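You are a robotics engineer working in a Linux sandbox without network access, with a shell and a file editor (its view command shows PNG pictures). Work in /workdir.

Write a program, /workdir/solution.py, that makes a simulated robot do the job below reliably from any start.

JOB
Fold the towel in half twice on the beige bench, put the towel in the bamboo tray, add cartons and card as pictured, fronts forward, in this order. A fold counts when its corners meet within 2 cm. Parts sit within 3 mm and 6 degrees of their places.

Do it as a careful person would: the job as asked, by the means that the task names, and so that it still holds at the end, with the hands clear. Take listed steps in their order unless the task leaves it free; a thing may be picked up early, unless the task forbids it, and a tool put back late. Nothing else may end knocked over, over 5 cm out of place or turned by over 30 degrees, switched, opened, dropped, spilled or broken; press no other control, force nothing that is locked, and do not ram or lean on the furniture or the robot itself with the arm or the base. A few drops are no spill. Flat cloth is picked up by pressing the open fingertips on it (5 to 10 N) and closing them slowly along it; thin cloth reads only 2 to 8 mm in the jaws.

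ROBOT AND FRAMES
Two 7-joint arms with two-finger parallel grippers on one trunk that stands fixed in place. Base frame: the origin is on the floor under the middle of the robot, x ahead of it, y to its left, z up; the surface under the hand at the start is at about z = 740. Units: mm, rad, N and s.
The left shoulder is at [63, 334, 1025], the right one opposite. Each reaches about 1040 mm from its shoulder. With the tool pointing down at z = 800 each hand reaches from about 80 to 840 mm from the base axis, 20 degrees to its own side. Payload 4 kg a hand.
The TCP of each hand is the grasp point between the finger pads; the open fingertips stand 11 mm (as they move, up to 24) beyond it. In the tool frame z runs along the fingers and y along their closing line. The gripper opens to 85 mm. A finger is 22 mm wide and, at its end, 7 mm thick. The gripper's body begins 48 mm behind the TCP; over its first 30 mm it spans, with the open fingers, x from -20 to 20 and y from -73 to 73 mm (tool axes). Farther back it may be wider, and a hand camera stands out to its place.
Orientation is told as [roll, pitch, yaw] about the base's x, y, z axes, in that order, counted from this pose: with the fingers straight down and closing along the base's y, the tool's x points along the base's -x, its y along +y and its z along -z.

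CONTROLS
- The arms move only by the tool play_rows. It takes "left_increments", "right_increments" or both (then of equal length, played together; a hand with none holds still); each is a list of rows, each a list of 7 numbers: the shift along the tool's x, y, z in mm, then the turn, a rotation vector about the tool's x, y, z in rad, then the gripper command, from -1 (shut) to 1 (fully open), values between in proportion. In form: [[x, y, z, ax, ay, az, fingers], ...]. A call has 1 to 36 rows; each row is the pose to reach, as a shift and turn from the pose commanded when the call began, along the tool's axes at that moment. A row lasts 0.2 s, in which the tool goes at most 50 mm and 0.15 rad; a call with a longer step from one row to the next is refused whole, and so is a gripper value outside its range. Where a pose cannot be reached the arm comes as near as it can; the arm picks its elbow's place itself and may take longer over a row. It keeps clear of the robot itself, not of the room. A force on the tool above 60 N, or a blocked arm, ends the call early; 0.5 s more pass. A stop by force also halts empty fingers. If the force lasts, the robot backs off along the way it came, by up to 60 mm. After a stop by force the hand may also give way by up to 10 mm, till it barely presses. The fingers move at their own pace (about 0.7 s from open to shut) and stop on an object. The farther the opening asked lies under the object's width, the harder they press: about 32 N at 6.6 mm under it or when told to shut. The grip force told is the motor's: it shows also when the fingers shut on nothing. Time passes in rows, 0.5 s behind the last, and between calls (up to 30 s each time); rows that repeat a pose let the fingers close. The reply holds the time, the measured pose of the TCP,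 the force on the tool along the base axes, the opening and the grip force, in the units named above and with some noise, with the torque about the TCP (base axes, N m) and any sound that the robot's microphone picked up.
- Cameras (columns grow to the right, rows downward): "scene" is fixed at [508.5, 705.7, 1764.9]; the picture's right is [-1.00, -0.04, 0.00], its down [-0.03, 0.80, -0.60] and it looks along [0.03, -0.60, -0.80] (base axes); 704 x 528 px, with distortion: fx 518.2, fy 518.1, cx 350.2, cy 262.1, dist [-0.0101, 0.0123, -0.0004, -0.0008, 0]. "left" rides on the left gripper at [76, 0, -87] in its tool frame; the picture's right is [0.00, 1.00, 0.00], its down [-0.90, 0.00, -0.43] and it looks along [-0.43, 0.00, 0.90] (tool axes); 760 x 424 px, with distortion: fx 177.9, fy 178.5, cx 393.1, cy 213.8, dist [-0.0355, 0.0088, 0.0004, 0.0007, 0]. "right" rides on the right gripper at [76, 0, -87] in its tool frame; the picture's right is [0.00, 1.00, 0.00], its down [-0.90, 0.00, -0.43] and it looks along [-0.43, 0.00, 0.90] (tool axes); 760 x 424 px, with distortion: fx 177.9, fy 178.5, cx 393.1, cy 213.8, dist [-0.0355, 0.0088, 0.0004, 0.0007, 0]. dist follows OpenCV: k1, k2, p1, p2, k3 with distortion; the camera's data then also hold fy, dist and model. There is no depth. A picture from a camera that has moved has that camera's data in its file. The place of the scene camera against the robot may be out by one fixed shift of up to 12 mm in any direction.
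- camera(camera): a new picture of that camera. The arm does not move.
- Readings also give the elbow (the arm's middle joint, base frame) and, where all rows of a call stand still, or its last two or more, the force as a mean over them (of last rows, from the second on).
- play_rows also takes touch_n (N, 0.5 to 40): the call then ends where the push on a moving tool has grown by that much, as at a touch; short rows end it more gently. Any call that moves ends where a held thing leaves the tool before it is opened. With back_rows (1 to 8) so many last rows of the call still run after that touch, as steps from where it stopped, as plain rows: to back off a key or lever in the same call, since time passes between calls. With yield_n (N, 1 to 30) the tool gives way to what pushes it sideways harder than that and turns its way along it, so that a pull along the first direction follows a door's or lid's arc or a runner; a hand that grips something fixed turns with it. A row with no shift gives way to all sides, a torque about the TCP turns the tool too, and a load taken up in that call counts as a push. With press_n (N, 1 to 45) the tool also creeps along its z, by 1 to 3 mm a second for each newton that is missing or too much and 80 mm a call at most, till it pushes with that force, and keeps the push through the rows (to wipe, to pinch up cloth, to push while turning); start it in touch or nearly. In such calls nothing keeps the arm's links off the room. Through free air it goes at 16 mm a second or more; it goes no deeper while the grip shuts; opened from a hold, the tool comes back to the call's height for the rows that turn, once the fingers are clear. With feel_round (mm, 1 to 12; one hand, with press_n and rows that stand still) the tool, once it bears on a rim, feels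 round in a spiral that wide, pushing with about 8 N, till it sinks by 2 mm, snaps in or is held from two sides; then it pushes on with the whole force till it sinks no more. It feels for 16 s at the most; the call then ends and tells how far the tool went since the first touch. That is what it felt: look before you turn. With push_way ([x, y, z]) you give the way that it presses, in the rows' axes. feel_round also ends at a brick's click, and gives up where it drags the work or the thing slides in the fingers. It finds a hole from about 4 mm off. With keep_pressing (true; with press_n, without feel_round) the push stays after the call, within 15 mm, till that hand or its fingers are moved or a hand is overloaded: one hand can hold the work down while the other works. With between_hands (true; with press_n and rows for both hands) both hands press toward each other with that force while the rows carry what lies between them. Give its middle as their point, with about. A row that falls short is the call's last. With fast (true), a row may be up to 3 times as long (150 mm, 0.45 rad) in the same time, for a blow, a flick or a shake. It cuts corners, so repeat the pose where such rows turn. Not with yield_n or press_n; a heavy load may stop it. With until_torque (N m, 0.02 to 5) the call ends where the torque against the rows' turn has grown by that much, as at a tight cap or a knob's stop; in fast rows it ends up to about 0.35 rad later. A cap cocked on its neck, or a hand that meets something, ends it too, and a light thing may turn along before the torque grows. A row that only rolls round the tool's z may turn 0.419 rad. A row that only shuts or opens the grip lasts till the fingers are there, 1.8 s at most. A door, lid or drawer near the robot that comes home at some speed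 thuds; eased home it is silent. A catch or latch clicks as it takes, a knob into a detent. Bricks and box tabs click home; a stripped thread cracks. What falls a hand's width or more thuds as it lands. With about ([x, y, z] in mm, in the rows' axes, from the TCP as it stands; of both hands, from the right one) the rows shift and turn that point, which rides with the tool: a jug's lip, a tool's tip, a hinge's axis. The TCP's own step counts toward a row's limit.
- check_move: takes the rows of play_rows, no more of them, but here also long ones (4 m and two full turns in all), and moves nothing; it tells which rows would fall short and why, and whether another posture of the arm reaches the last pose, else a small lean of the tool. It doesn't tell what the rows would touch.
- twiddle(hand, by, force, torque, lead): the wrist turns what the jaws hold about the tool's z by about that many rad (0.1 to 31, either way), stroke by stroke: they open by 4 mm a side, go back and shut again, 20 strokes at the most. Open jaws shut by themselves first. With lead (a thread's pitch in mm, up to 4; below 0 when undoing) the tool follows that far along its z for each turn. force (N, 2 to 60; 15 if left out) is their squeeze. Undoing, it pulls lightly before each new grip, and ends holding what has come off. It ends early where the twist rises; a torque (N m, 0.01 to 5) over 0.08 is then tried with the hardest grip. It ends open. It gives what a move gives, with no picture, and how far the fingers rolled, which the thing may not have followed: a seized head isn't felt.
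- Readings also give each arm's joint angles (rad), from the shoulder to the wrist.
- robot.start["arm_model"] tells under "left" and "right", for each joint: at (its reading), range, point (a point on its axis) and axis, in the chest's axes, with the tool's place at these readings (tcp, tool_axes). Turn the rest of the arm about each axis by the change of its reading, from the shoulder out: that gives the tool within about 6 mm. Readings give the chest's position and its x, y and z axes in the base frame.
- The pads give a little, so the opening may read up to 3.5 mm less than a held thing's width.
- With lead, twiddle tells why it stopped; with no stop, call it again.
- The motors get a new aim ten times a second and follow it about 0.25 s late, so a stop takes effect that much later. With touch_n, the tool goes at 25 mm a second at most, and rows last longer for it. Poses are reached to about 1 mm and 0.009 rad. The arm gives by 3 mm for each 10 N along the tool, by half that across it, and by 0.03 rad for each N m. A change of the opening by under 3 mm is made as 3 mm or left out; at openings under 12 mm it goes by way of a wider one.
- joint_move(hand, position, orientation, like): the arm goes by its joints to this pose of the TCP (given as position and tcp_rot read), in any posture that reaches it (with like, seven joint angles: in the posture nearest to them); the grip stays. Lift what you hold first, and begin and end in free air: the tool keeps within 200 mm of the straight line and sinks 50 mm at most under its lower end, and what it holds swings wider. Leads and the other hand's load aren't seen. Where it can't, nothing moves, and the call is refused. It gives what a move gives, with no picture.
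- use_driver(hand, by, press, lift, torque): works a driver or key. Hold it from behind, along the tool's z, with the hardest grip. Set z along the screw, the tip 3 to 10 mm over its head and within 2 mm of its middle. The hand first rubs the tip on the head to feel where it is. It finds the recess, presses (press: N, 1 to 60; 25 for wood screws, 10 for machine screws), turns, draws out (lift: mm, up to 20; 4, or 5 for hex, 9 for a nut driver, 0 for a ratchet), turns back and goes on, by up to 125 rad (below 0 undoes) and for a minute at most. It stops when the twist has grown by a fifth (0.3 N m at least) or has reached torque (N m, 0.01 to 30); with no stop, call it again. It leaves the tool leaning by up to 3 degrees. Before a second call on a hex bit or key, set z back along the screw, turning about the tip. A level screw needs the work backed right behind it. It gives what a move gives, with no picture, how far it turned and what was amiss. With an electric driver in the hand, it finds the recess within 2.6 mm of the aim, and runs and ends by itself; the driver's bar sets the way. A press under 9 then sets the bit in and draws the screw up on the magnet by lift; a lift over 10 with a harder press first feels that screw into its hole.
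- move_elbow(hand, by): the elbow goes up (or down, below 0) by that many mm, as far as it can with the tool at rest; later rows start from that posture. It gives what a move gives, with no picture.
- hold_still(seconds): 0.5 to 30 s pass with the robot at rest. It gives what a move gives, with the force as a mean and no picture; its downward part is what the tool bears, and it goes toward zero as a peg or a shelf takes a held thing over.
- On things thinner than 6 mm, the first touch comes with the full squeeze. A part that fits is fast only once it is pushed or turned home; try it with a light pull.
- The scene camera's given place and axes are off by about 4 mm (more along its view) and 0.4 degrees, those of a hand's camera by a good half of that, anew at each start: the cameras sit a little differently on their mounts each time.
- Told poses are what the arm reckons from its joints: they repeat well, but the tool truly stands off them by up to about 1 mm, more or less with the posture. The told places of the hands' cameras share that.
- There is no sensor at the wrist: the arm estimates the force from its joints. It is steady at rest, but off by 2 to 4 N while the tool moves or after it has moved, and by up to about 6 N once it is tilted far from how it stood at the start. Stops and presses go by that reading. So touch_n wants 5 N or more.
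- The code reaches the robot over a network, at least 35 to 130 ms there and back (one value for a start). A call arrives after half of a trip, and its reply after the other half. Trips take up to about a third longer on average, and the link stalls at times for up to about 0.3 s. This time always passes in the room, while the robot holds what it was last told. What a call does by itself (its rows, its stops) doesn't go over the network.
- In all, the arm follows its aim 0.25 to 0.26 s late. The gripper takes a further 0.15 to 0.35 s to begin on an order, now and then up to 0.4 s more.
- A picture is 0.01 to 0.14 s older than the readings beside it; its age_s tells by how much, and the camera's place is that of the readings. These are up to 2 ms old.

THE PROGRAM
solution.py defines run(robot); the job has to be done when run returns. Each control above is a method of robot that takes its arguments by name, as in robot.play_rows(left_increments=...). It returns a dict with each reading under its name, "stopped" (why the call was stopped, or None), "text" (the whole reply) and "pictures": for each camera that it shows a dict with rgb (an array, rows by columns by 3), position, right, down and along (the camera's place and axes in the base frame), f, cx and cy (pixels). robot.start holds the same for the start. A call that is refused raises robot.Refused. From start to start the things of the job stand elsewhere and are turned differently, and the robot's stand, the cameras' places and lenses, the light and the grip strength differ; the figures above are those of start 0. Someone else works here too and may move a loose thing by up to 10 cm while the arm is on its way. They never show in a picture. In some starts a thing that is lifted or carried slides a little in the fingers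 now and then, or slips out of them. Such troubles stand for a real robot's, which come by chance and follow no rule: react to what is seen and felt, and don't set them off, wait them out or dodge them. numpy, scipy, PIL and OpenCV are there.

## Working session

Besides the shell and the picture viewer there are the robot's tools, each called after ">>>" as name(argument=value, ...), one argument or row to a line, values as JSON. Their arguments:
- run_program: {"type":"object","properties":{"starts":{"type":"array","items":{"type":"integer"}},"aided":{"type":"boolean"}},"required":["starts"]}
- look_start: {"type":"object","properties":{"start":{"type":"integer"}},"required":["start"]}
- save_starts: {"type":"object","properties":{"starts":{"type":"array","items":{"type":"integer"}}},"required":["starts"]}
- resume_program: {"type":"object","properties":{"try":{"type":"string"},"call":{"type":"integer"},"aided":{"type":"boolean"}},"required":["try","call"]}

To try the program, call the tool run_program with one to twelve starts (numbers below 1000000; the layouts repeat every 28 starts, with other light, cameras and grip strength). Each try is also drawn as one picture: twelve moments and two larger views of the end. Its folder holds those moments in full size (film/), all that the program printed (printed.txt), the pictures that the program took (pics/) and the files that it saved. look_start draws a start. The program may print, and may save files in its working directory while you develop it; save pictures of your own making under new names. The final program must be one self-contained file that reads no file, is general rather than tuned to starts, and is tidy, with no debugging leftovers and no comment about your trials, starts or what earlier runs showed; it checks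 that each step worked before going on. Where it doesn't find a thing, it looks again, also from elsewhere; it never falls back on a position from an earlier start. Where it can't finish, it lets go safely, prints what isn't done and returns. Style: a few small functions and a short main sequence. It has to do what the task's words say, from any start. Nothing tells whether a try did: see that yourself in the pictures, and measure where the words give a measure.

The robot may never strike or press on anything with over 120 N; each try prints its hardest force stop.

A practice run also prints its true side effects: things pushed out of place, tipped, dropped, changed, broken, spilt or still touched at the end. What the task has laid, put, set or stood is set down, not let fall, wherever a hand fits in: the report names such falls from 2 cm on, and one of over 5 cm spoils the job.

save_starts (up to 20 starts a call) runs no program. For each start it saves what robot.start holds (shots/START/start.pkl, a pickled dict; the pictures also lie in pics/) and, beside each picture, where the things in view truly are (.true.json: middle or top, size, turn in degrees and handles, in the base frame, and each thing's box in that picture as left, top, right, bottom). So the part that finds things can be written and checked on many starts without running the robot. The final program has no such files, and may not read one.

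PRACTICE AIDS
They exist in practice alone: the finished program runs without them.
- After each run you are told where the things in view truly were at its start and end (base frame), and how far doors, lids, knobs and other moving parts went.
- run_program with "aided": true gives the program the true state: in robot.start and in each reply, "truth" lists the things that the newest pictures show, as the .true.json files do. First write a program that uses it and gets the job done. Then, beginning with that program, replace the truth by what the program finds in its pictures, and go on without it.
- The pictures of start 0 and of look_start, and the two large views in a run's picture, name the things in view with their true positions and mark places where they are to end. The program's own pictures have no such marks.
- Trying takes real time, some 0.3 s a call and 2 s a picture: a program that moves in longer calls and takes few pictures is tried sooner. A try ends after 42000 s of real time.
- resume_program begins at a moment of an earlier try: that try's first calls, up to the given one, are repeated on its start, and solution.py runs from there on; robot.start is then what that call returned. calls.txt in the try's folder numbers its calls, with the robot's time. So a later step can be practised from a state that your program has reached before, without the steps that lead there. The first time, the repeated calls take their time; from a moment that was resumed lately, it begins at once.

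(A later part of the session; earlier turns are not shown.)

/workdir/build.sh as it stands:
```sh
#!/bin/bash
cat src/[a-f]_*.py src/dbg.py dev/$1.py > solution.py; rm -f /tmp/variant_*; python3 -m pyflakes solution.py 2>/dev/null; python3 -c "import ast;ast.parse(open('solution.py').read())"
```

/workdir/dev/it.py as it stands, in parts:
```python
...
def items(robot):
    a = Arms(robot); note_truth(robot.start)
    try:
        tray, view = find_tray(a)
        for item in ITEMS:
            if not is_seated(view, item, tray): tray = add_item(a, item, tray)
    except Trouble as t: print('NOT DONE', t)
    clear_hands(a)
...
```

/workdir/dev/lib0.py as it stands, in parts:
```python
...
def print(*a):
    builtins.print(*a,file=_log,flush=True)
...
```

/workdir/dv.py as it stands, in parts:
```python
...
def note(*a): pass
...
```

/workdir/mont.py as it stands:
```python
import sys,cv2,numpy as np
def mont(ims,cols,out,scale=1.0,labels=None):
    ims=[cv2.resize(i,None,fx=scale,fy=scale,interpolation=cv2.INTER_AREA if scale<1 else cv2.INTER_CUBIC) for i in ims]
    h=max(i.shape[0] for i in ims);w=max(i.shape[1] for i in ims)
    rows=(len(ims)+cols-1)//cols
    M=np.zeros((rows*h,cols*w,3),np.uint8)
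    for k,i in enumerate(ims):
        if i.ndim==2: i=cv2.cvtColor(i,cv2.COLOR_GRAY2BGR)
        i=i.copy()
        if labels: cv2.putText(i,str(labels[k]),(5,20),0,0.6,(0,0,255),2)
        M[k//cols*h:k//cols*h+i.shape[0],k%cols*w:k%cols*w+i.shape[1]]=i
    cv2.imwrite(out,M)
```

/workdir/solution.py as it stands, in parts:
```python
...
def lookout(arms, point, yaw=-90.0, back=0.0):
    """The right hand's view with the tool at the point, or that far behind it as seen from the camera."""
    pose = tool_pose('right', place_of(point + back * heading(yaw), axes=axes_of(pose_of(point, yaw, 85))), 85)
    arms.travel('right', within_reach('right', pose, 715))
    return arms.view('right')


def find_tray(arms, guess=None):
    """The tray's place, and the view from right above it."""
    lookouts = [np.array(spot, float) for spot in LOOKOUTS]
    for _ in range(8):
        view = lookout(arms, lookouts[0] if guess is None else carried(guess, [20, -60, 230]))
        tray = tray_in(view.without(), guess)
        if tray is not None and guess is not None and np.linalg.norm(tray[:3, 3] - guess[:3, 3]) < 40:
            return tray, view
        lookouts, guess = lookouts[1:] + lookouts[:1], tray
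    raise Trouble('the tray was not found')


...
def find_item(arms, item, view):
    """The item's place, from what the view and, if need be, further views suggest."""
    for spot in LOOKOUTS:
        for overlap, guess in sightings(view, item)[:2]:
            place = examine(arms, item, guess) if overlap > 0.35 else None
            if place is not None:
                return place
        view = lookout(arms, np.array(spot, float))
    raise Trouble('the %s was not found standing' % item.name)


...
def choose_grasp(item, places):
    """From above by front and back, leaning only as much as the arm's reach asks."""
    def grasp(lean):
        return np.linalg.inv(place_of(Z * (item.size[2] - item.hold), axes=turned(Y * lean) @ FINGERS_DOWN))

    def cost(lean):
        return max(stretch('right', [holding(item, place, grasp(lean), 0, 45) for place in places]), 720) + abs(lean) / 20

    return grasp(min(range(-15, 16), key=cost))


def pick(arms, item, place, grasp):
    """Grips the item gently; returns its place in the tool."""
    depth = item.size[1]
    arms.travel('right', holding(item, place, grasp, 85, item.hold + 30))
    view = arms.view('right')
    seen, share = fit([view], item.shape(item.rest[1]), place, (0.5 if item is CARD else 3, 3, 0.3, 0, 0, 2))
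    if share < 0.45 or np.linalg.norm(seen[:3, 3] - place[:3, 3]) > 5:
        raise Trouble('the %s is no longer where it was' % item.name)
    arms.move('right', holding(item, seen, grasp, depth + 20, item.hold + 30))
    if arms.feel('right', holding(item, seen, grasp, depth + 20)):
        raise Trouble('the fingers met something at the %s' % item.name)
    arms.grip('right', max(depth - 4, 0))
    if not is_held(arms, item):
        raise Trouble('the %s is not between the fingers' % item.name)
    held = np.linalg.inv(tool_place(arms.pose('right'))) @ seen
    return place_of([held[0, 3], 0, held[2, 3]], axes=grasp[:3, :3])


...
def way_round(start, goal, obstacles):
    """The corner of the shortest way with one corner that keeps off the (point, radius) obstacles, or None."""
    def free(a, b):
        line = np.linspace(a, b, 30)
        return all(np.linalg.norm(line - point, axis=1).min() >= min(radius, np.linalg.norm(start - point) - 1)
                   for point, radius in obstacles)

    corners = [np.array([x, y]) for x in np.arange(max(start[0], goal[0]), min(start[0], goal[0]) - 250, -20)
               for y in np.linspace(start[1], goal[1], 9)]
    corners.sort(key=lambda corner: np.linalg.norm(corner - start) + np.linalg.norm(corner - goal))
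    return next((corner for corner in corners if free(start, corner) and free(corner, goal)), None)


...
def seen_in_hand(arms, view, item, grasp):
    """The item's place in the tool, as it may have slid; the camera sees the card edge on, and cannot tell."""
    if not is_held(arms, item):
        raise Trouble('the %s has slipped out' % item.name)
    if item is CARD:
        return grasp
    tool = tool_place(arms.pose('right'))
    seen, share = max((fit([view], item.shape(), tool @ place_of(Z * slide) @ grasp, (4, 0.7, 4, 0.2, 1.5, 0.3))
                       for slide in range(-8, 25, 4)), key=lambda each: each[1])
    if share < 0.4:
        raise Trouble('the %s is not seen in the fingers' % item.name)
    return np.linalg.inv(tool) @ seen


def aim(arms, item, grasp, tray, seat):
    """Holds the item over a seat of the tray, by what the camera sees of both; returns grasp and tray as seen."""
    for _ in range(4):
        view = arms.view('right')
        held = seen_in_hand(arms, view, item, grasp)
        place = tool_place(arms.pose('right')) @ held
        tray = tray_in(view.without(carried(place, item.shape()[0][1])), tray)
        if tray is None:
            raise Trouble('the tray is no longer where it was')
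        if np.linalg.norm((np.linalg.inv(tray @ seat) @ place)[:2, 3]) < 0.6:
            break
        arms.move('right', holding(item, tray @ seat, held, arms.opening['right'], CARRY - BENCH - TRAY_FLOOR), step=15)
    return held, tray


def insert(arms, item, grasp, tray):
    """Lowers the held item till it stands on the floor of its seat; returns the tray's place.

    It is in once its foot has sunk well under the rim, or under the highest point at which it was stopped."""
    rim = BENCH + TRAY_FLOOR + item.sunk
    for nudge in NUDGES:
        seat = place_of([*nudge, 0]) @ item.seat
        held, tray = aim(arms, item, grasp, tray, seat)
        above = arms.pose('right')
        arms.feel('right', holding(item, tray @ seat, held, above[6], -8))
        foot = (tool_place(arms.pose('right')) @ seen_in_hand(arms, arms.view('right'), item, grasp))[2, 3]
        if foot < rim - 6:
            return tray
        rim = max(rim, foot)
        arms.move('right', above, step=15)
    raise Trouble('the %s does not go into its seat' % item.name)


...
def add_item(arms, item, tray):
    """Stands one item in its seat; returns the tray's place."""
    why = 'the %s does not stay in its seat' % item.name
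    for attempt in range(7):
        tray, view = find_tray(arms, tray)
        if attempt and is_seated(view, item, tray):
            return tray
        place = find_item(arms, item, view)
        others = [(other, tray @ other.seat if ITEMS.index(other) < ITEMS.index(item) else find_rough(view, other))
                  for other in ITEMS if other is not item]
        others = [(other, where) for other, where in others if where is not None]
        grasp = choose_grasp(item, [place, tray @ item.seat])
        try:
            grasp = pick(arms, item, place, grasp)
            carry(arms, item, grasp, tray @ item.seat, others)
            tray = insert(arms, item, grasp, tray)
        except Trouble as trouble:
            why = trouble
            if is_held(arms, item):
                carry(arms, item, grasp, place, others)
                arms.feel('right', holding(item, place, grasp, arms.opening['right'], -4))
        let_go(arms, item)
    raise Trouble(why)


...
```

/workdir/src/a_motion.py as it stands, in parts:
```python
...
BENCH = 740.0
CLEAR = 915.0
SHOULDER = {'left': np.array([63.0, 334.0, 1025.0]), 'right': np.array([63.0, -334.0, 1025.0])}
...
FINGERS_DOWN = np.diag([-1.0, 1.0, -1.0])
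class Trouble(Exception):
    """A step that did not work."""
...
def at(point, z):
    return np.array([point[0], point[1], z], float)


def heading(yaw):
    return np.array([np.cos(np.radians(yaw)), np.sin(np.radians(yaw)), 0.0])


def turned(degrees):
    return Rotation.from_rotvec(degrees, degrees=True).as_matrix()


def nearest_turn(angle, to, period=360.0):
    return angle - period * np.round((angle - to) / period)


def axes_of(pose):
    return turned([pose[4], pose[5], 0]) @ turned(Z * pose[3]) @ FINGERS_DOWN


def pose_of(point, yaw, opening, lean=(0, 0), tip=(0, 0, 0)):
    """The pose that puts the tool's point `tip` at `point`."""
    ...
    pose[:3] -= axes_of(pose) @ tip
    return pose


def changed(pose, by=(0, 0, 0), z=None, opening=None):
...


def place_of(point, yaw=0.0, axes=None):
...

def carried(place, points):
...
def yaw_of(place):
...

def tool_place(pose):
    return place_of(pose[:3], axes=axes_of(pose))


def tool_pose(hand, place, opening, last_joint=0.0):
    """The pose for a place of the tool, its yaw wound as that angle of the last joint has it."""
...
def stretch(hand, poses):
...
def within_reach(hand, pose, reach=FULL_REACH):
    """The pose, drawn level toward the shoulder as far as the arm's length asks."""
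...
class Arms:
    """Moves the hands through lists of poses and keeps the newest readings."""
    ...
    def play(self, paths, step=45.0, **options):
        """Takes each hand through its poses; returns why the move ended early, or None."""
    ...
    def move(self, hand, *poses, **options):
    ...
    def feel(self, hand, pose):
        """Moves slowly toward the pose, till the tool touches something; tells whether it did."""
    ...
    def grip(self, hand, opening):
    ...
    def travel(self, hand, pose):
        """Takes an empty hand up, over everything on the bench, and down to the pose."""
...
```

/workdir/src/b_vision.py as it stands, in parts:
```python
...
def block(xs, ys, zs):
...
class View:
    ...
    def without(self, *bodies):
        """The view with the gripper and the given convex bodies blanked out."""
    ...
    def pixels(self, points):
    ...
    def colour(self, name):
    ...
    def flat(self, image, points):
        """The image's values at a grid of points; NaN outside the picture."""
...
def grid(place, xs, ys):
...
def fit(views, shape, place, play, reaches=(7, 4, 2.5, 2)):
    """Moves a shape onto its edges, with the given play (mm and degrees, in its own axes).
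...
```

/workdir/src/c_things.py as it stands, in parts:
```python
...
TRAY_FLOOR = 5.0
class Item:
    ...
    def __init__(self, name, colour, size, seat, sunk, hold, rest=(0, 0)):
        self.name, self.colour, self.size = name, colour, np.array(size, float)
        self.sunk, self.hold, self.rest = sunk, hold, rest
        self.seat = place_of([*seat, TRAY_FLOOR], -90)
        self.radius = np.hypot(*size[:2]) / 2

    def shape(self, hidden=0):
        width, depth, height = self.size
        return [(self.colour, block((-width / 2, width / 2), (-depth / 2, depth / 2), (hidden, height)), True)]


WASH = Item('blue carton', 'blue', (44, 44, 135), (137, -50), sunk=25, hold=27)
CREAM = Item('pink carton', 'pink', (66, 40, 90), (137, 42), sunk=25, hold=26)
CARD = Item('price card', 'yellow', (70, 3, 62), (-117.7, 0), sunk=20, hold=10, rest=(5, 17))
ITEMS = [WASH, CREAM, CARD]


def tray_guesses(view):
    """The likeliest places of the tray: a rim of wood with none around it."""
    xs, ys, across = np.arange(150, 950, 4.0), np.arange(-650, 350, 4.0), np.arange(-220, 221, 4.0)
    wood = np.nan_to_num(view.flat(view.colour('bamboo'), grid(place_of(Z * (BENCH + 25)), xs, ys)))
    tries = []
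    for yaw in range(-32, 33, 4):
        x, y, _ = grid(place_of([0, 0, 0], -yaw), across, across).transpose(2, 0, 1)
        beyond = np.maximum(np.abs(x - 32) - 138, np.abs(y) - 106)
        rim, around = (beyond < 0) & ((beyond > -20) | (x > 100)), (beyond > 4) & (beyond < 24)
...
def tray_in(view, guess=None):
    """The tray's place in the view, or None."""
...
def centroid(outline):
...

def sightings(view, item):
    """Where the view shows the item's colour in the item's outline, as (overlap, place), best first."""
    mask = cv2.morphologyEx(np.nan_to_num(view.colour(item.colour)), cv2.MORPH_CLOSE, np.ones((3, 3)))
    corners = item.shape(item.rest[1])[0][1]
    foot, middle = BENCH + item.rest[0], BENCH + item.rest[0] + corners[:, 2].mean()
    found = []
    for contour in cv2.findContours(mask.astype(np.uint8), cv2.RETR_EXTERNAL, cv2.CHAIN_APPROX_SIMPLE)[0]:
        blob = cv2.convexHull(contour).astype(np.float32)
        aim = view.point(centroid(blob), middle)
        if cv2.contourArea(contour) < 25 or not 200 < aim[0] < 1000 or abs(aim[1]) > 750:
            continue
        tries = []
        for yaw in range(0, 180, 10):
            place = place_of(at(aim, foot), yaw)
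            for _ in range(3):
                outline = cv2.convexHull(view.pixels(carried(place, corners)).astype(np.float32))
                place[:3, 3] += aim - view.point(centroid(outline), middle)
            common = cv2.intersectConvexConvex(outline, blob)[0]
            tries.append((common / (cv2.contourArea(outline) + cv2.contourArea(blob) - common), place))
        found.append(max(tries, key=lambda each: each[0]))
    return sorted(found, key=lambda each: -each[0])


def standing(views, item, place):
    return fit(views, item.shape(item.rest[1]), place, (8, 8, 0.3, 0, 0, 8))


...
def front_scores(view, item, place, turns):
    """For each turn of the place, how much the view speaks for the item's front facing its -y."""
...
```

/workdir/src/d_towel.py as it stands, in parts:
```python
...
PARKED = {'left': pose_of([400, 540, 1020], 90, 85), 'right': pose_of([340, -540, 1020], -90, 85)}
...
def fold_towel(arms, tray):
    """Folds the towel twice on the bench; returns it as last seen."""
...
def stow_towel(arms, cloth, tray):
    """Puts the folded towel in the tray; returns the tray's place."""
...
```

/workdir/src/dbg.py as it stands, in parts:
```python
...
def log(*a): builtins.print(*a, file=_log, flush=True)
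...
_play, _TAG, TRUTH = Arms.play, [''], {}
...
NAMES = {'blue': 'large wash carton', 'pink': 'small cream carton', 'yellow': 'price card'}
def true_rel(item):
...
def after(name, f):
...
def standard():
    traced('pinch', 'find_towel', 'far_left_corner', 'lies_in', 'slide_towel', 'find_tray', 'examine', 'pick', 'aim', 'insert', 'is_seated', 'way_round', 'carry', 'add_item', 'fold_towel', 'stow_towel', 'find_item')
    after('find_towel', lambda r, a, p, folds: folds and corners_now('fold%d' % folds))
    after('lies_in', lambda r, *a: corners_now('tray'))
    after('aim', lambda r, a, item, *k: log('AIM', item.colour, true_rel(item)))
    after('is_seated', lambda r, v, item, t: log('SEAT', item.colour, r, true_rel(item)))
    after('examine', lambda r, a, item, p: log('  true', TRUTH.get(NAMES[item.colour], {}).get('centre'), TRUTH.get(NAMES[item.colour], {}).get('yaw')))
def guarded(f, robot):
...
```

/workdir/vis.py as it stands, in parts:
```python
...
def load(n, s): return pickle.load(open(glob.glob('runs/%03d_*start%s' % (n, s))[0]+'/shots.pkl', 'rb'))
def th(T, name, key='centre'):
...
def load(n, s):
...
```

```bash
cd /workdir; cp src/e_items.py dev/e_items_v2.py; cp src/c_things.py dev/c_things_v2.py; python3 - <<'E'
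s=open('src/c_things.py').read()
s=s.replace("""        self.seat = place_of([*seat, TRAY_FLOOR], -90)
        self.radius = np.hypot(*size[:2]) / 2

    def shape(self, hidden=0):
        width, depth, height = self.size
        return [(self.colour, block((-width / 2, width / 2), (-depth / 2, depth / 2), (hidden, height)), True)]
""","""        self.seat = place_of([*seat, TRAY_FLOOR], -90)

    def corners(self, hidden=0):
        width, depth, height = self.size
        return block((-width / 2, width / 2), (-depth / 2, depth / 2), (hidden, height))

    def shape(self, hidden=0):
        return [(self.colour, self.corners(hidden), True)]

    def sideways(self):
        item = copy.copy(self)
        item.size = self.size[[1, 0, 2]]
        return item

    def upright(self):
        return [place_of(Z * (BENCH + self.rest[0]), yaw) for yaw in range(0, 180, 10)]

    def fallen(self):
        \"\"\"Ways to lean or lie, on the bench or on the tray: tipped about y, with x upward.\"\"\"
        turns = [turned(Z * yaw) @ turned(-Y * tilt) for tilt in (0, 25, 50, 72, 90) for yaw in range(0, 360, 15)]
        return [place_of(Z * (BENCH + raised - min(self.corners() @ axes[2])), axes=axes) for axes in turns for raised in (0, 26)]
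""")
old=s[s.index("def sightings("):s.index("def standing(")]
new='''def sightings(view, item, postures):
    """Where the view shows the item's colour in its outline, as (overlap, place), best first."""
    def matched(blob, place):
        middle = carried(place, corners).mean(axis=0)
        aim = view.point(centroid(blob), middle[2])
        for _ in range(3):
            place = place_of(aim - middle) @ place
            outline = cv2.convexHull(view.pixels(carried(place, corners)).astype(np.float32))
            middle = view.point(centroid(outline), middle[2])
        common = cv2.intersectConvexConvex(outline, blob)[0]
        return common / (cv2.contourArea(outline) + cv2.contourArea(blob) - common), place

    corners = item.corners(item.rest[1])
    mask = cv2.morphologyEx(np.nan_to_num(view.colour(item.colour)), cv2.MORPH_CLOSE, np.ones((3, 3)))
    contours = cv2.findContours(mask.astype(np.uint8), cv2.RETR_EXTERNAL, cv2.CHAIN_APPROX_SIMPLE)[0]
    found = []
    for blob in [cv2.convexHull(contour).astype(np.float32) for contour in contours if cv2.contourArea(contour) > 25]:
        x, y, _ = view.point(centroid(blob), BENCH + 40)
        if 200 < x < 1000 and abs(y) < 700:
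            found.append(max((matched(blob, place) for place in postures), key=lambda each: each[0]))
    return sorted(found, key=lambda each: -each[0])


'''
s=s.replace(old,new)
s+='''

def top_score(view, item, place):
    """How much a lying carton's upper face speaks for this end being its top: heading there, bar code at the foot."""
    width, depth, height = item.size
    face = grid(place @ place_of([width / 2, 0, height], axes=turned(Y * 90)), np.arange(height), np.linspace(-0.3, 0.3, 15) * depth)
    lines = np.log(view.flat(view.rgb, face)[..., :2].sum(axis=2).mean(axis=1))
    heading_line = np.abs(lines[8:20] - (lines[3:15] + lines[13:25]) / 2).max()
    coloured = view.flat(view.colour(item.colour), face)[-int(0.27 * height):-int(0.18 * height)].mean()
    return np.nan_to_num(heading_line + (coloured < 0.4))
'''
open('src/c_things.py','w').write(s)

s=open('src/a_motion.py').read()
s=s.replace('''def tool_place(pose):''','''def tilt_of(place):
    return np.degrees(np.arctan2(np.linalg.norm(place[:2, 2]), place[2, 2]))


def tool_place(pose):''')
open('src/a_motion.py','w').write(s)
E
cat > src/e_items.py <<'E'


# ---------------------------------------------------------------- the cartons and the card

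SLIDE = 42.0    # kept free under a carried item, in case it slides down in the fingers
NUDGES = [(0, 0), (0, 2), (0, -2), (1, 0), (-1, 0), (-5, 0), (0, 0), (0, 3.5), (0, -3.5), (1, 2), (-1, -2), (1, -2), (-1, 2)]
LOOKOUTS = [(480, -330, 1040), (500, -30, 1020), (600, -400, 980), (400, -420, 980), (600, -220, 980)]


def lookout(arms, point, yaw=-90.0, back=0.0):
    """The right hand's view with the tool at the point, or that far behind it as seen from the camera."""
    pose = tool_pose('right', place_of(point + back * heading(yaw), axes=axes_of(pose_of(point, yaw, 85))), 85)
    arms.travel('right', within_reach('right', pose, 715))
    return arms.view('right')


def find_tray(arms, guess=None):
    """The tray's place, and the view from right above it."""
    lookouts = [np.array(spot, float) for spot in LOOKOUTS]
    for _ in range(8):
        view = lookout(arms, lookouts[0] if guess is None else carried(guess, [20, -60, 230]))
        tray = tray_in(view.without(), guess)
        if tray is not None and guess is not None and np.linalg.norm(tray[:3, 3] - guess[:3, 3]) < 40:
            return tray, view
        lookouts, guess = lookouts[1:] + lookouts[:1], tray
    raise Trouble('the tray was not found')


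def examine(arms, item, place):
    """Looks closely at a standing item; returns its place, turned so that its front is its -y, or None."""
    turns = (0, 90, 180, 270) if item is WASH else (0, 180)
    facing = nearest_turn(yaw_of(place) + 90, -90, 180) if item is CARD else -90
    scores = np.zeros(len(turns))
    for yaw in (facing, facing - 180, facing):
        view = lookout(arms, at(place[:3, 3], 940 if item is WASH else CLEAR), yaw, -75 if item is CARD else 50)
        overlap, seen = next(iter(sightings(view, item, item.upright())), (0, None))
        if overlap < 0.5:
            return None
        seen, share = standing([view], item, seen)
        note('standing', item.colour, round(overlap, 2), round(share, 2))
        if share < 0.55:
            return None
        seen = place_of(seen[:3, 3], nearest_turn(yaw_of(seen), yaw_of(place), turns[1]))
        scores = scores * (np.linalg.norm(seen[:3, 3] - place[:3, 3]) < 8) + front_scores(view, item, seen, turns)
        place = seen
        if np.diff(np.sort(scores))[-1] > 0.07:
            return place @ place_of([0, 0, 0], turns[np.argmax(scores)])
    return None


def survey(arms, item, point):
    """Looks at a fallen carton from two sides; returns it, as it has to be gripped, and its place, or None."""
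    views = [lookout(arms, at(point, 940), yaw, 60) for yaw in (-160, -20)]
    fits = [(*fit(views, way.shape(), guess, (10, 10, 10, 8, 8, 8), (12, 8, 5, 3, 2)), way) for way in (item, item.sideways())
            for view in views for _, guess in sightings(view, way, way.fallen())[:1]]
    place, share, way = max(fits, key=lambda each: each[1], default=(None, 0, None))
    note('survey', [round(each[1], 2) for each in fits])
    if share < 0.55:
        return None
    ends = [place, place @ place_of(Z * way.size[2], axes=turned(X * 180))]
    note('ends', [[round(float(top_score(view, way, end)), 2) for view in views] for end in ends])
    return way, max(ends, key=lambda end: sum(top_score(view, way, end) for view in views) + 9 * (tilt_of(end) < 55))


def find_item(arms, item, tray, view):
    """The item, as it has to be gripped, and its place, from what the view and, if need be, further views suggest."""
    def likely(postures):
        return [place for overlap, place in sightings(view, item, postures)
                if overlap > 0.35 and abs(place[1, 3] - tray[1, 3]) < 350][:2]

    for spot in LOOKOUTS + LOOKOUTS[:1]:
        for guess in likely(item.upright()):
            place = examine(arms, item, guess)
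            if place is not None:
                return item, place
        for guess in [] if item is CARD else likely(item.fallen()):
            found = survey(arms, item, carried(guess, Z * item.size[2] / 2))
            if found is not None:
                return found
        view = lookout(arms, np.array(spot, float))
    raise Trouble('the %s was not found' % item.name)


def neighbours(view, item, tray):
    """The corners of the other items."""
    seated = [carried(tray @ other.seat, other.corners()) for other in ITEMS[:ITEMS.index(item)]]
    return seated + [carried(place, other.corners()) for other in ITEMS[ITEMS.index(item) + 1:]
                     for overlap, place in sightings(view, other, other.upright())[:1] if overlap > 0.3]


def holding(place, grasp, opening, rise=0.0):
    """The right hand's pose with an item at the place, raised by so much; `grasp` is the item's place in the tool."""
    return changed(tool_pose('right', place @ np.linalg.inv(grasp), opening), by=Z * rise)


def choose_grasp(item, places):
    """From above by front and back, leaning only as much as the arm's reach asks."""
    def grasp(lean):
        point = [(item.size[0] / 2 - 14) * np.sin(np.radians(tilt)), 0, item.size[2] - max(item.hold - abs(lean - best), 10)]
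        return np.linalg.inv(place_of(point, axes=turned(Y * lean) @ FINGERS_DOWN))

    def cost(lean):
        return max(stretch('right', [holding(place, grasp(lean), 0, 45) for place in places]), 720) + abs(lean - best) / 20

    tilt = tilt_of(places[0])
    best = min(0.85 * tilt, 78)
    return grasp(min(np.arange(best - 15, min(best + 16, 90)), key=cost))


def pick(arms, item, place, grasp):
    """Grips the item gently; returns its place in the tool."""
    depth = item.size[1]
    arms.travel('right', holding(place, grasp, 85, item.hold + 30))
    view = arms.view('right')
    seen, share = fit([view], item.shape(item.rest[1]), place, (0.5 if item is CARD else 3, 3, 0.3, 0, 0, 2))
    if share < 0.45 or np.linalg.norm(seen[:3, 3] - place[:3, 3]) > 5:
        raise Trouble('the %s is no longer where it was' % item.name)
    arms.move('right', holding(seen, grasp, min(depth + 20, 85), item.hold + 30))
    if arms.feel('right', holding(seen, grasp, min(depth + 20, 85))) and tilt_of(place) < 1:
        raise Trouble('the fingers met something at the %s' % item.name)
    arms.grip('right', max(depth - 4, 0))
    if not is_held(arms, item):
        raise Trouble('the %s is not between the fingers' % item.name)
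    held = np.linalg.inv(tool_place(arms.pose('right'))) @ seen
    return place_of([held[0, 3], 0, held[2, 3]], axes=grasp[:3, :3])


def is_held(arms, item):
    depth = item.size[1]
    return arms.opening['right'] < depth and abs(arms.width('right') - depth) < min(depth / 2, 2.5)


def held_place(arms, grasp):
    return tool_place(arms.pose('right')) @ grasp


def seen_in_hand(arms, view, item, grasp):
    """The item's place in the tool, as it may have slid; the camera sees the card edge on, and cannot tell."""
    if not is_held(arms, item):
        raise Trouble('the %s has slipped out' % item.name)
    if item is CARD:
        return grasp
    seen, share = max((fit([view], item.shape(), place_of(-Z * slide) @ held_place(arms, grasp), (4, 0.7, 4, 0.2, 1.5, 0.3))
                       for slide in range(-8, 25, 4)), key=lambda each: each[1])
    note('in hand', round(share, 2), np.round((seen - held_place(arms, grasp))[:3, 3], 1))
    if share < 0.4:
        raise Trouble('the %s is not seen in the fingers' % item.name)
    return np.linalg.inv(tool_place(arms.pose('right'))) @ seen


def way_round(start, goal, obstacles):
    """The corner of the shortest way with one corner that keeps off the (point, radius) obstacles, or None."""
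    def free(a, b):
        line = np.linspace(a, b, 30)
        return all(np.linalg.norm(line - point, axis=1).min() >= min(radius, np.linalg.norm(start - point) - 1)
                   for point, radius in obstacles)

    corners = [np.array([x, y]) for x in np.arange(max(start[0], goal[0]), min(start[0], goal[0]) - 250, -20)
               for y in np.linspace(start[1], goal[1], 9)]
    corners.sort(key=lambda corner: np.linalg.norm(corner - start) + np.linalg.norm(corner - goal))
    return next((corner for corner in corners if free(start, corner) and free(corner, goal)), None)


def lift(arms, item, grasp, goal, others):
    """Lifts the held item over the tray's rim, or over the other items where no way leads round them.

    Returns the poses that take it on to above the goal."""
    def radius(corners, point):
        return np.linalg.norm((corners - point)[:, :2], axis=1).max()

    now, own = arms.pose('right'), carried(held_place(arms, grasp), item.corners())
    for level in sorted([BENCH + 30] + [other[:, 2].max() for other in others]):
        corner = way_round(now[:2], holding(goal, grasp, 0)[:2],
                           [(other.mean(axis=0)[:2], radius(other, other.mean(axis=0)) + radius(own, now[:3]) + 12)
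                            for other in others if other[:, 2].max() > level])
        if corner is not None:
            break
    lifted = changed(now, by=Z * (level + SLIDE - own[:, 2].min()))
    over = holding(goal, grasp, now[6], level + SLIDE - carried(goal, item.corners())[:, 2].min())
    arms.move('right', lifted, step=15)
    return np.array([*corner, *(lifted + over)[2:] / 2]), over


def carry(arms, item, grasp, goal, others):
    """Lifts the held item, makes sure that it has stayed in place in the fingers, and takes it to above the goal."""
    way = lift(arms, item, grasp, goal, others)
    if np.linalg.norm((seen_in_hand(arms, arms.view('right'), item, grasp) - grasp)[:3, 3]) > 12:
        raise Trouble('the %s has slid in the fingers' % item.name)
    arms.move('right', *way, step=25)


def aim(arms, item, grasp, tray, seat):
    """Holds the item just over a seat of the tray, by what the camera sees of both; returns grasp and tray as seen."""
    for look in range(4):
        view = arms.view('right')
        held = seen_in_hand(arms, view, item, grasp)
        tray = tray_in(view.without(carried(held_place(arms, held), item.corners())), tray)
        if tray is None:
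            raise Trouble('the tray is no longer where it was')
        if look and np.linalg.norm((held_place(arms, held) - tray @ seat)[:2, 3]) < 0.6:
            break
        arms.move('right', holding(tray @ seat, held, arms.opening['right'], 45), step=15)
    return held, tray


def insert(arms, item, grasp, tray):
    """Lowers the held item till it stands on the floor of its seat; returns the tray's place.

    It is in once its foot has sunk well under the rim, or under the highest point at which it was stopped."""
    rim = BENCH + TRAY_FLOOR + item.sunk
    for nudge in NUDGES:
        seat = place_of([*nudge, 0]) @ item.seat
        held, tray = aim(arms, item, grasp, tray, seat)
        above = arms.pose('right')
        arms.feel('right', holding(tray @ seat, held, above[6], -8))
        foot = held_place(arms, seen_in_hand(arms, arms.view('right'), item, grasp))[2, 3]
        if foot < rim - 6:
            return tray
        rim = max(rim, foot)
        arms.move('right', above, step=15)
    raise Trouble('the %s does not go into its seat' % item.name)


def stand_up(arms, item, grasp, place, spot, others):
    """Takes a fallen carton to a free spot, tips it upright and sets it down."""
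    def tipped(tilt):
        return spot @ place_of([item.size[2] * 0.7 * np.sin(np.radians(tilt)), 0, 0], axes=turned(-Y * tilt))

    carry(arms, item, grasp, tipped(tilt_of(place)), others)
    opening = arms.opening['right']
    arms.move('right', *[holding(tipped(tilt), grasp, opening, 30 + tilt / 2) for tilt in np.linspace(tilt_of(place), 0, 7)], step=20)
    held = seen_in_hand(arms, arms.view('right'), item, grasp)
    arms.feel('right', holding(spot, held, opening, -8))


def put_back(arms, item, grasp, place, others):
    if np.linalg.norm((held_place(arms, grasp) - place)[:2, 3]) > 10:
        arms.move('right', *lift(arms, item, grasp, place, others), step=25)
    arms.feel('right', holding(place, grasp, arms.opening['right'], -4))


def let_go(arms, item):
    arms.grip('right', min(item.size[1] + 20, 85))
    arms.move('right', changed(arms.pose('right'), by=Z * (item.hold + 35)), step=20)


def is_seated(view, item, tray):
    seat, middle = tray @ item.seat, Z * item.size[2] / 2
    seen, share = fit([view], item.shape(item.sunk), seat, (4, 1.5, 2, 3, 0, 4))
    return share > 0.5 and np.linalg.norm(carried(seen, middle) - carried(seat, middle)) < 5


def add_item(arms, item, tray):
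    """Stands one item in its seat; returns the tray's place."""
    why = 'the %s does not stay in its seat' % item.name
    for attempt in range(10):
        tray, view = find_tray(arms, tray)
        if attempt and is_seated(view, item, tray):
            return tray
        (found, place), others = find_item(arms, item, tray, view), neighbours(view, item, tray)
        fallen = tilt_of(place) > 0
        grasp = choose_grasp(found, [place] if fallen else [place, tray @ item.seat])
        try:
            grasp = pick(arms, found, place, grasp)
            if fallen:
                stand_up(arms, found, grasp, place, place_of([540, tray[1, 3] + 210, BENCH], 200), others)
            else:
                carry(arms, item, grasp, tray @ item.seat, others)
                tray = insert(arms, item, grasp, tray)
        except Trouble as trouble:
            why = trouble
            if is_held(arms, found):
                put_back(arms, found, grasp, place, others)
        let_go(arms, found)
    raise Trouble(why)
E
cat > t_st.py <<'E'
from dv import *
import glob
NM={'blue':'large wash carton','pink':'small cream carton','yellow':'price card'}
R={}
for n in (33,27):
  for d in sorted(glob.glob('runs/%03d_start*'%n)):
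    s=d.split('start')[1]; S=load(n,s); views(S); L=open(d+'/log.txt').read().split('\n'); last=None
    for l in L:
        if l.startswith('  pic'): last=int(l.split()[1])
        if l.startswith('> examine'):
            it=[i for i in ITEMS if i.colour==l.split()[2]][0]; v=S[last]['v']; t=th(S[last]['truth'],NM[it.colour])
            o,seen=next(iter(sightings(v,it,it.upright())),(0,None))
            if seen is None: continue
            seen,sh=standing([v],it,seen)
            R.setdefault((it.colour,t and t['tilt']>10),[]).append((round(o,2),round(sh,2)))
for k,v in R.items(): print(k,len(v),'overlap',sorted(e[0] for e in v)[:6],max(e[0] for e in v),'share',sorted(float(e[1]) for e in v)[:8],max(e[1] for e in v))
E
python3 t_st.py
```

```text
('blue', False) 24 overlap [0.83, 0.91, 0.91, 0.92, 0.92, 0.92] 0.97 share [0.79, 0.8, 0.83, 0.86, 0.9, 0.95, 0.97, 0.99] 1.0
('pink', False) 25 overlap [0.05, 0.12, 0.87, 0.9, 0.9, 0.92] 0.97 share [0.03, 0.04, 0.7, 0.7, 0.8, 0.83, 0.86, 0.89] 1.0
('yellow', False) 23 overlap [0.85, 0.87, 0.87, 0.88, 0.88, 0.88] 0.92 share [0.7, 0.71, 0.81, 0.84, 0.84, 0.87, 0.87, 0.89] 1.0
('yellow', True) 7 overlap [0.74, 0.74, 0.74, 0.74, 0.75, 0.75] 0.76 share [0.43, 0.59, 0.59, 0.59, 0.61, 0.62, 0.62] 0.62
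('blue', True) 8 overlap [0.45, 0.46, 0.46, 0.47, 0.47, 0.47] 0.56 share [0.06, 0.07, 0.07, 0.07, 0.08, 0.11, 0.12, 0.18] 0.18
('pink', True) 6 overlap [0.05, 0.05, 0.75, 0.76, 0.76, 0.76] 0.76 share [0.03, 0.04, 0.3, 0.32, 0.33, 0.35] 0.35
```

```bash
cd /workdir; sed -i "s/traced('pinch', /traced('survey', 'stand_up', 'put_back', 'pinch', /" src/dbg.py; python3 - <<'E'
s=open('src/dbg.py').read()
s=s.replace("    after('examine',","    after('survey', lambda r, a, item, p: log('SURV', item.colour, r and (r[0].size.tolist(), np.round(carried(r[1], Z * item.size[2] / 2)).tolist(), round(tilt_of(r[1]))), 'true', *[TRUTH.get(NAMES[item.colour], {}).get(k) for k in ('centre', 'tilt')]))\n    after('examine',")
open('src/dbg.py','w').write(s)
E
cat > dev/drop.py <<'E'
standard()
def topple(a, item, tray, rng):
    tray, view = find_tray(a, tray)
    place = find_item(a, item, tray, view)[1]; others = neighbours(view, item, tray)
    grasp = pick(a, item, place, choose_grasp(item, [place, tray @ item.seat]))
    way = lift(a, item, grasp, tray @ item.seat, others)
    path = np.vstack([np.linspace(a.pose('right'), way[0], 6), np.linspace(way[0], way[1], 6)])
    k = rng.integers(0, 11); ang = rng.uniform(0, 2 * np.pi); p = path[k].copy()
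    inward = SHOULDER['right'][:2] - p[:2]
    lean = np.array([np.cos(ang), np.sin(ang)]) * 24
    q = p.copy(); q[4:6] += lean
    if stretch('right', [q]) > 725: q[4:6] -= 2 * lean
    a.move('right', *path[:k + 1], step=25); a.play({'right': [q]}, step=25)
    a.play({'right': [changed(a.pose('right'), opening=85)]}); a.play({'right': [changed(a.pose('right'), z=960)]})
    find_tray(a, tray); log('DROP', item.colour, k, true_rel(item))
def job(robot):
    a = Arms(robot); rng = np.random.default_rng(int(robot.start['left_position'][0] * 10))
    try:
        a.move('left', PARKED['left'])
        tray = find_tray(a)[0]
        tray = stow_towel(a, fold_towel(a, tray), tray)
        for item in ITEMS[:2]:
            try: topple(a, item, tray, rng)
            except Trouble: let_go(a, item)
            tray = add_item(a, item, tray)
    except Trouble as t: print('NOT DONE', t)
def run(robot): guarded(job, robot)
E
./build.sh drop
```

```text
(no output)
```

>>> run_program(
  starts=[572,573,574,575,576,577,578,579],
  aided=true,
)

```text
start 572: the program ran to its end; ended at 210 s after 106 calls; force stops 0; side effects: none; picture: runs/040_start572/film.png
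truly, at the start (base frame, mm): towel middle [493.0, 146.0, 743.0], its own corners [[363.0, 326.0, 745.0], [312.0, 16.0, 743.0], [627.0, -33.0, 743.0], [675.0, 276.0, 743.0]], 100% lying open; beige bench top [665.0, -30.0, 740.0], turned -90.0 degrees; bamboo tray top [423.0, -252.0, 745.0], turned -90.0 degrees; price card middle [341.0, -418.0, 776.0], turned -166.0 degrees; small cream carton middle [630.0, -483.0, 785.0], turned 64.0 degrees; large wash carton middle [448.0, -439.0, 807.0], turned 95.0 degrees; header card middle [665.0, -689.0, 841.0], turned 0.0 degrees; lane divider middle [665.0, -730.0, 798.0], turned 0.0 degrees; price card rest middle [341.0, -418.0, 751.0], turned -166.0 degrees; card rest middle [665.0, -710.0, 755.0], turned 0.0 degrees; bamboo tray middle [444.0, -252.0, 755.0], turned -90.0 degrees; new bud box middle [580.0, -835.0, 778.0], turned -86.0 degrees; new bud box middle [668.0, -835.0, 778.0], turned 93.0 degrees
truly, at the end (base frame, mm): towel middle [423.0, -253.0, 758.0], its own corners [[493.0, -179.0, 748.0], [496.0, -185.0, 768.0], [497.0, -173.0, 759.0], [501.0, -177.0, 753.0]], 25% lying open; bamboo tray top [423.0, -252.0, 745.0], turned -90.0 degrees; price card middle [341.0, -418.0, 776.0], turned -166.0 degrees; small cream carton middle [630.0, -483.0, 785.0], turned 64.0 degrees; large wash carton middle [538.0, -41.0, 807.0], turned -160.0 degrees; bamboo tray middle [444.0, -252.0, 755.0], turned -90.0 degrees; price card rest middle [341.0, -418.0, 751.0], turned -166.0 degrees; leaflet middle [803.0, -136.0, 873.0], turned -89.0 degrees
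NOT DONE the blue carton was not found

start 573: the program ran to its end; ended at 468 s after 265 calls; force stops 0; side effects: none; picture: runs/040_start573/film.png
truly, at the start (base frame, mm): towel middle [494.0, 181.0, 743.0], its own corners [[353.0, 353.0, 745.0], [321.0, 41.0, 743.0], [638.0, 10.0, 743.0], [668.0, 322.0, 743.0]], 100% lying open; beige bench top [665.0, 70.0, 740.0], turned -90.0 degrees; bamboo tray top [423.0, -152.0, 745.0], turned -90.0 degrees; price card middle [344.0, -312.0, 776.0], turned -177.0 degrees; small cream carton middle [633.0, -309.0, 785.0], turned -91.0 degrees; large wash carton middle [457.0, -330.0, 807.0], turned 172.0 degrees; bamboo tray middle [444.0, -152.0, 755.0], turned -90.0 degrees; price card rest middle [344.0, -312.0, 751.0], turned -177.0 degrees; header card middle [665.0, -589.0, 841.0], turned 0.0 degrees
truly, at the end (base frame, mm): towel middle [423.0, -158.0, 758.0], its own corners [[495.0, -81.0, 747.0], [494.0, -87.0, 761.0], [492.0, -75.0, 758.0], [497.0, -76.0, 753.0]], 25% lying open; beige bench top [665.0, 70.0, 740.0], turned -90.0 degrees; bamboo tray top [424.0, -160.0, 745.0], turned -89.0 degrees; price card middle [344.0, -312.0, 776.0], turned -177.0 degrees; small cream carton middle [448.0, -90.0, 784.0], turned -89.0 degrees; large wash carton middle [562.0, -207.0, 813.0], turned -89.0 degrees; bamboo tray middle [445.0, -160.0, 755.0], turned -89.0 degrees; price card rest middle [344.0, -312.0, 751.0], turned -177.0 degrees
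NOT DONE the pink carton is no longer where it was

start 574: the program ran to its end; ended at 185 s after 85 calls; force stops 0; side effects: none; picture: runs/040_start574/film.png
truly, at the start (base frame, mm): towel middle [747.0, 225.0, 743.0], its own corners [[573.0, 363.0, 745.0], [608.0, 51.0, 743.0], [923.0, 89.0, 743.0], [887.0, 399.0, 743.0]], 100% lying open; beige bench top [865.0, 70.0, 740.0], turned -90.0 degrees; bamboo tray top [623.0, -152.0, 745.0], turned -90.0 degrees; price card middle [521.0, -297.0, 776.0], turned -176.0 degrees; small cream carton middle [690.0, -330.0, 785.0], turned 152.0 degrees; large wash carton middle [504.0, -381.0, 807.0], turned 176.0 degrees; price card rest middle [521.0, -297.0, 751.0], turned -176.0 degrees; bamboo tray middle [644.0, -152.0, 755.0], turned -90.0 degrees
truly, at the end (base frame, mm): towel middle [612.0, -143.0, 757.0], its own corners [[672.0, -56.0, 748.0], [674.0, -62.0, 766.0], [669.0, -53.0, 762.0], [676.0, -53.0, 754.0]], 25% lying open; beige bench top [865.0, 70.0, 740.0], turned -90.0 degrees; bamboo tray top [623.0, -152.0, 745.0], turned -90.0 degrees; price card middle [521.0, -297.0, 776.0], turned -176.0 degrees; small cream carton middle [690.0, -330.0, 785.0], turned 152.0 degrees; large wash carton middle [702.0, -147.0, 777.0], turned 2.0 degrees; bamboo tray middle [644.0, -152.0, 755.0], turned -90.0 degrees; price card rest middle [521.0, -297.0, 751.0], turned -176.0 degrees
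NOT DONE a pose was not reached

start 575: the program ran to its end; ended at 236 s after 117 calls; force stops 0; side effects: none; picture: runs/040_start575/film.png
truly, at the start (base frame, mm): towel middle [677.0, 185.0, 743.0], its own corners [[532.0, 354.0, 745.0], [508.0, 41.0, 743.0], [825.0, 18.0, 743.0], [847.0, 330.0, 743.0]], 100% lying open; beige bench top [865.0, 20.0, 740.0], turned -90.0 degrees; bamboo tray top [623.0, -202.0, 745.0], turned -90.0 degrees; price card middle [544.0, -380.0, 776.0], turned -177.0 degrees; small cream carton middle [765.0, -378.0, 785.0], turned -124.0 degrees; large wash carton middle [665.0, -380.0, 807.0], turned -45.0 degrees
truly, at the end (base frame, mm): towel middle [621.0, -202.0, 758.0], its own corners [[690.0, -124.0, 748.0], [696.0, -137.0, 767.0], [694.0, -122.0, 759.0], [697.0, -122.0, 753.0]], 25% lying open; beige bench top [865.0, 20.0, 740.0], turned -90.0 degrees; bamboo tray top [623.0, -202.0, 745.0], turned -90.0 degrees; price card middle [544.0, -380.0, 776.0], turned -177.0 degrees; small cream carton middle [713.0, -369.0, 785.0], turned -76.0 degrees; large wash carton middle [539.0, 8.0, 807.0], turned 110.0 degrees; bamboo tray middle [644.0, -202.0, 755.0], turned -90.0 degrees; price card rest middle [544.0, -380.0, 751.0], turned -177.0 degrees
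NOT DONE a pose was not reached

start 576: the program ran to its end; ended at 306 s after 180 calls; force stops 0; side effects: none; picture: runs/040_start576/film.png
truly, at the start (base frame, mm): towel middle [487.0, 307.0, 743.0], its own corners [[293.0, 415.0, 745.0], [377.0, 113.0, 743.0], [683.0, 201.0, 743.0], [597.0, 501.0, 743.0]], 100% lying open; beige bench top [665.0, 120.0, 740.0], turned -90.0 degrees; bamboo tray top [423.0, -102.0, 745.0], turned -90.0 degrees; price card middle [314.0, -299.0, 776.0], turned 179.0 degrees; small cream carton middle [660.0, -176.0, 785.0], turned -142.0 degrees; large wash carton middle [526.0, -267.0, 807.0], turned 1.0 degrees; bamboo tray middle [444.0, -102.0, 755.0], turned -90.0 degrees; price card rest middle [314.0, -299.0, 751.0], turned 179.0 degrees; header card middle [665.0, -539.0, 841.0], turned 0.0 degrees
truly, at the end (base frame, mm): towel middle [423.0, -101.0, 759.0], its own corners [[498.0, -27.0, 748.0], [496.0, -38.0, 767.0], [497.0, -25.0, 760.0], [503.0, -26.0, 753.0]], 24% lying open; beige bench top [665.0, 120.0, 740.0], turned -90.0 degrees; bamboo tray top [423.0, -102.0, 745.0], turned -90.0 degrees; price card middle [314.0, -299.0, 776.0], turned 179.0 degrees; small cream carton middle [558.0, -58.0, 791.0], turned -90.0 degrees; large wash carton middle [560.0, -150.0, 813.0], turned -90.0 degrees; bamboo tray middle [443.0, -102.0, 755.0], turned -90.0 degrees; price card rest middle [314.0, -299.0, 751.0], turned 179.0 degrees

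start 577: the program ran to its end; ended at 519 s after 300 calls; force stops 0; side effects: none; picture: runs/040_start577/film.png
truly, at the start (base frame, mm): towel middle [606.0, 210.0, 743.0], its own corners [[485.0, 396.0, 745.0], [419.0, 89.0, 743.0], [730.0, 25.0, 743.0], [794.0, 331.0, 743.0]], 100% lying open; beige bench top [765.0, 70.0, 740.0], turned -90.0 degrees; bamboo tray top [523.0, -152.0, 745.0], turned -90.0 degrees; price card middle [428.0, -338.0, 776.0], turned 175.0 degrees; small cream carton middle [555.0, -330.0, 785.0], turned 86.0 degrees; large wash carton middle [639.0, -322.0, 807.0], turned 101.0 degrees; price card rest middle [428.0, -338.0, 751.0], turned 175.0 degrees; bamboo tray middle [544.0, -152.0, 755.0], turned -90.0 degrees
truly, at the end (base frame, mm): towel middle [524.0, -153.0, 758.0], its own corners [[594.0, -79.0, 747.0], [602.0, -87.0, 760.0], [596.0, -73.0, 756.0], [598.0, -76.0, 751.0]], 25% lying open; beige bench top [765.0, 70.0, 740.0], turned -90.0 degrees; bamboo tray top [523.0, -155.0, 745.0], turned -92.0 degrees; price card middle [428.0, -338.0, 776.0], turned 175.0 degrees; small cream carton middle [560.0, -86.0, 784.0], turned -92.0 degrees; large wash carton middle [659.0, -209.0, 813.0], turned -92.0 degrees; bamboo tray middle [543.0, -156.0, 755.0], turned -92.0 degrees; price card rest middle [428.0, -338.0, 751.0], turned 175.0 degrees; leaflet middle [926.0, -24.0, 873.0], turned -75.0 degrees
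NOT DONE the pink carton is no longer where it was

start 578: the program ran to its end; ended at 338 s after 192 calls; force stops 0; side effects: none; picture: runs/040_start578/film.png
truly, at the start (base frame, mm): towel middle [516.0, 166.0, 743.0], its own corners [[350.0, 314.0, 745.0], [367.0, 0.0, 743.0], [684.0, 20.0, 743.0], [665.0, 332.0, 743.0]], 100% lying open; beige bench top [715.0, 70.0, 740.0], turned -90.0 degrees; bamboo tray top [473.0, -152.0, 745.0], turned -90.0 degrees; price card middle [388.0, -304.0, 776.0], turned -175.0 degrees; small cream carton middle [583.0, -331.0, 785.0], turned 16.0 degrees; large wash carton middle [489.0, -341.0, 807.0], turned 11.0 degrees; price card rest middle [388.0, -304.0, 751.0], turned -175.0 degrees; bamboo tray middle [494.0, -152.0, 755.0], turned -90.0 degrees; header card middle [715.0, -589.0, 841.0], turned 0.0 degrees; card rest middle [715.0, -610.0, 755.0], turned 0.0 degrees; leaflet middle [869.0, -140.0, 873.0], turned -104.0 degrees
truly, at the end (base frame, mm): towel middle [475.0, -153.0, 757.0], its own corners [[547.0, -78.0, 748.0], [552.0, -90.0, 767.0], [549.0, -74.0, 759.0], [555.0, -75.0, 753.0]], 26% lying open; beige bench top [715.0, 70.0, 740.0], turned -90.0 degrees; bamboo tray top [473.0, -152.0, 745.0], turned -90.0 degrees; price card middle [388.0, -304.0, 776.0], turned -175.0 degrees; small cream carton middle [554.0, -159.0, 807.0], turned -180.0 degrees; large wash carton middle [610.0, -200.0, 813.0], turned -90.0 degrees; bamboo tray middle [494.0, -152.0, 755.0], turned -90.0 degrees; price card rest middle [388.0, -304.0, 751.0], turned -175.0 degrees; leaflet middle [869.0, -140.0, 873.0], turned -104.0 degrees
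NOT DONE a pose was not reached

start 579: the program ran to its end; ended at 440 s after 210 calls; force stops 0; side effects: none; picture: runs/040_start579/film.png
truly, at the start (base frame, mm): towel middle [540.0, 141.0, 743.0], its own corners [[372.0, 287.0, 745.0], [393.0, -26.0, 743.0], [710.0, -3.0, 743.0], [687.0, 309.0, 743.0]], 100% lying open; beige bench top [715.0, -30.0, 740.0], turned -90.0 degrees; bamboo tray top [473.0, -252.0, 745.0], turned -90.0 degrees; price card middle [424.0, -411.0, 776.0], turned 173.0 degrees; small cream carton middle [551.0, -434.0, 785.0], turned -160.0 degrees; large wash carton middle [384.0, -480.0, 807.0], turned 98.0 degrees; price card rest middle [424.0, -411.0, 751.0], turned 173.0 degrees; header card middle [715.0, -689.0, 841.0], turned 0.0 degrees; bamboo tray middle [494.0, -252.0, 755.0], turned -90.0 degrees; lane divider middle [715.0, -730.0, 798.0], turned 0.0 degrees; card rest middle [715.0, -710.0, 755.0], turned 0.0 degrees; new bud box middle [630.0, -835.0, 778.0], turned -86.0 degrees
truly, at the end (base frame, mm): towel middle [474.0, -250.0, 757.0], its own corners [[545.0, -169.0, 748.0], [546.0, -181.0, 767.0], [542.0, -165.0, 759.0], [549.0, -168.0, 753.0]], 26% lying open; beige bench top [715.0, -30.0, 740.0], turned -90.0 degrees; bamboo tray top [473.0, -252.0, 745.0], turned -90.0 degrees; price card middle [429.0, -436.0, 776.0], turned -165.0 degrees; small cream carton middle [551.0, -434.0, 785.0], turned -160.0 degrees; large wash carton middle [375.0, -386.0, 771.0], turned -89.0 degrees; bamboo tray middle [494.0, -252.0, 755.0], turned -90.0 degrees; price card rest middle [429.0, -435.0, 751.0], turned -165.0 degrees
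NOT DONE the blue carton was not found
```

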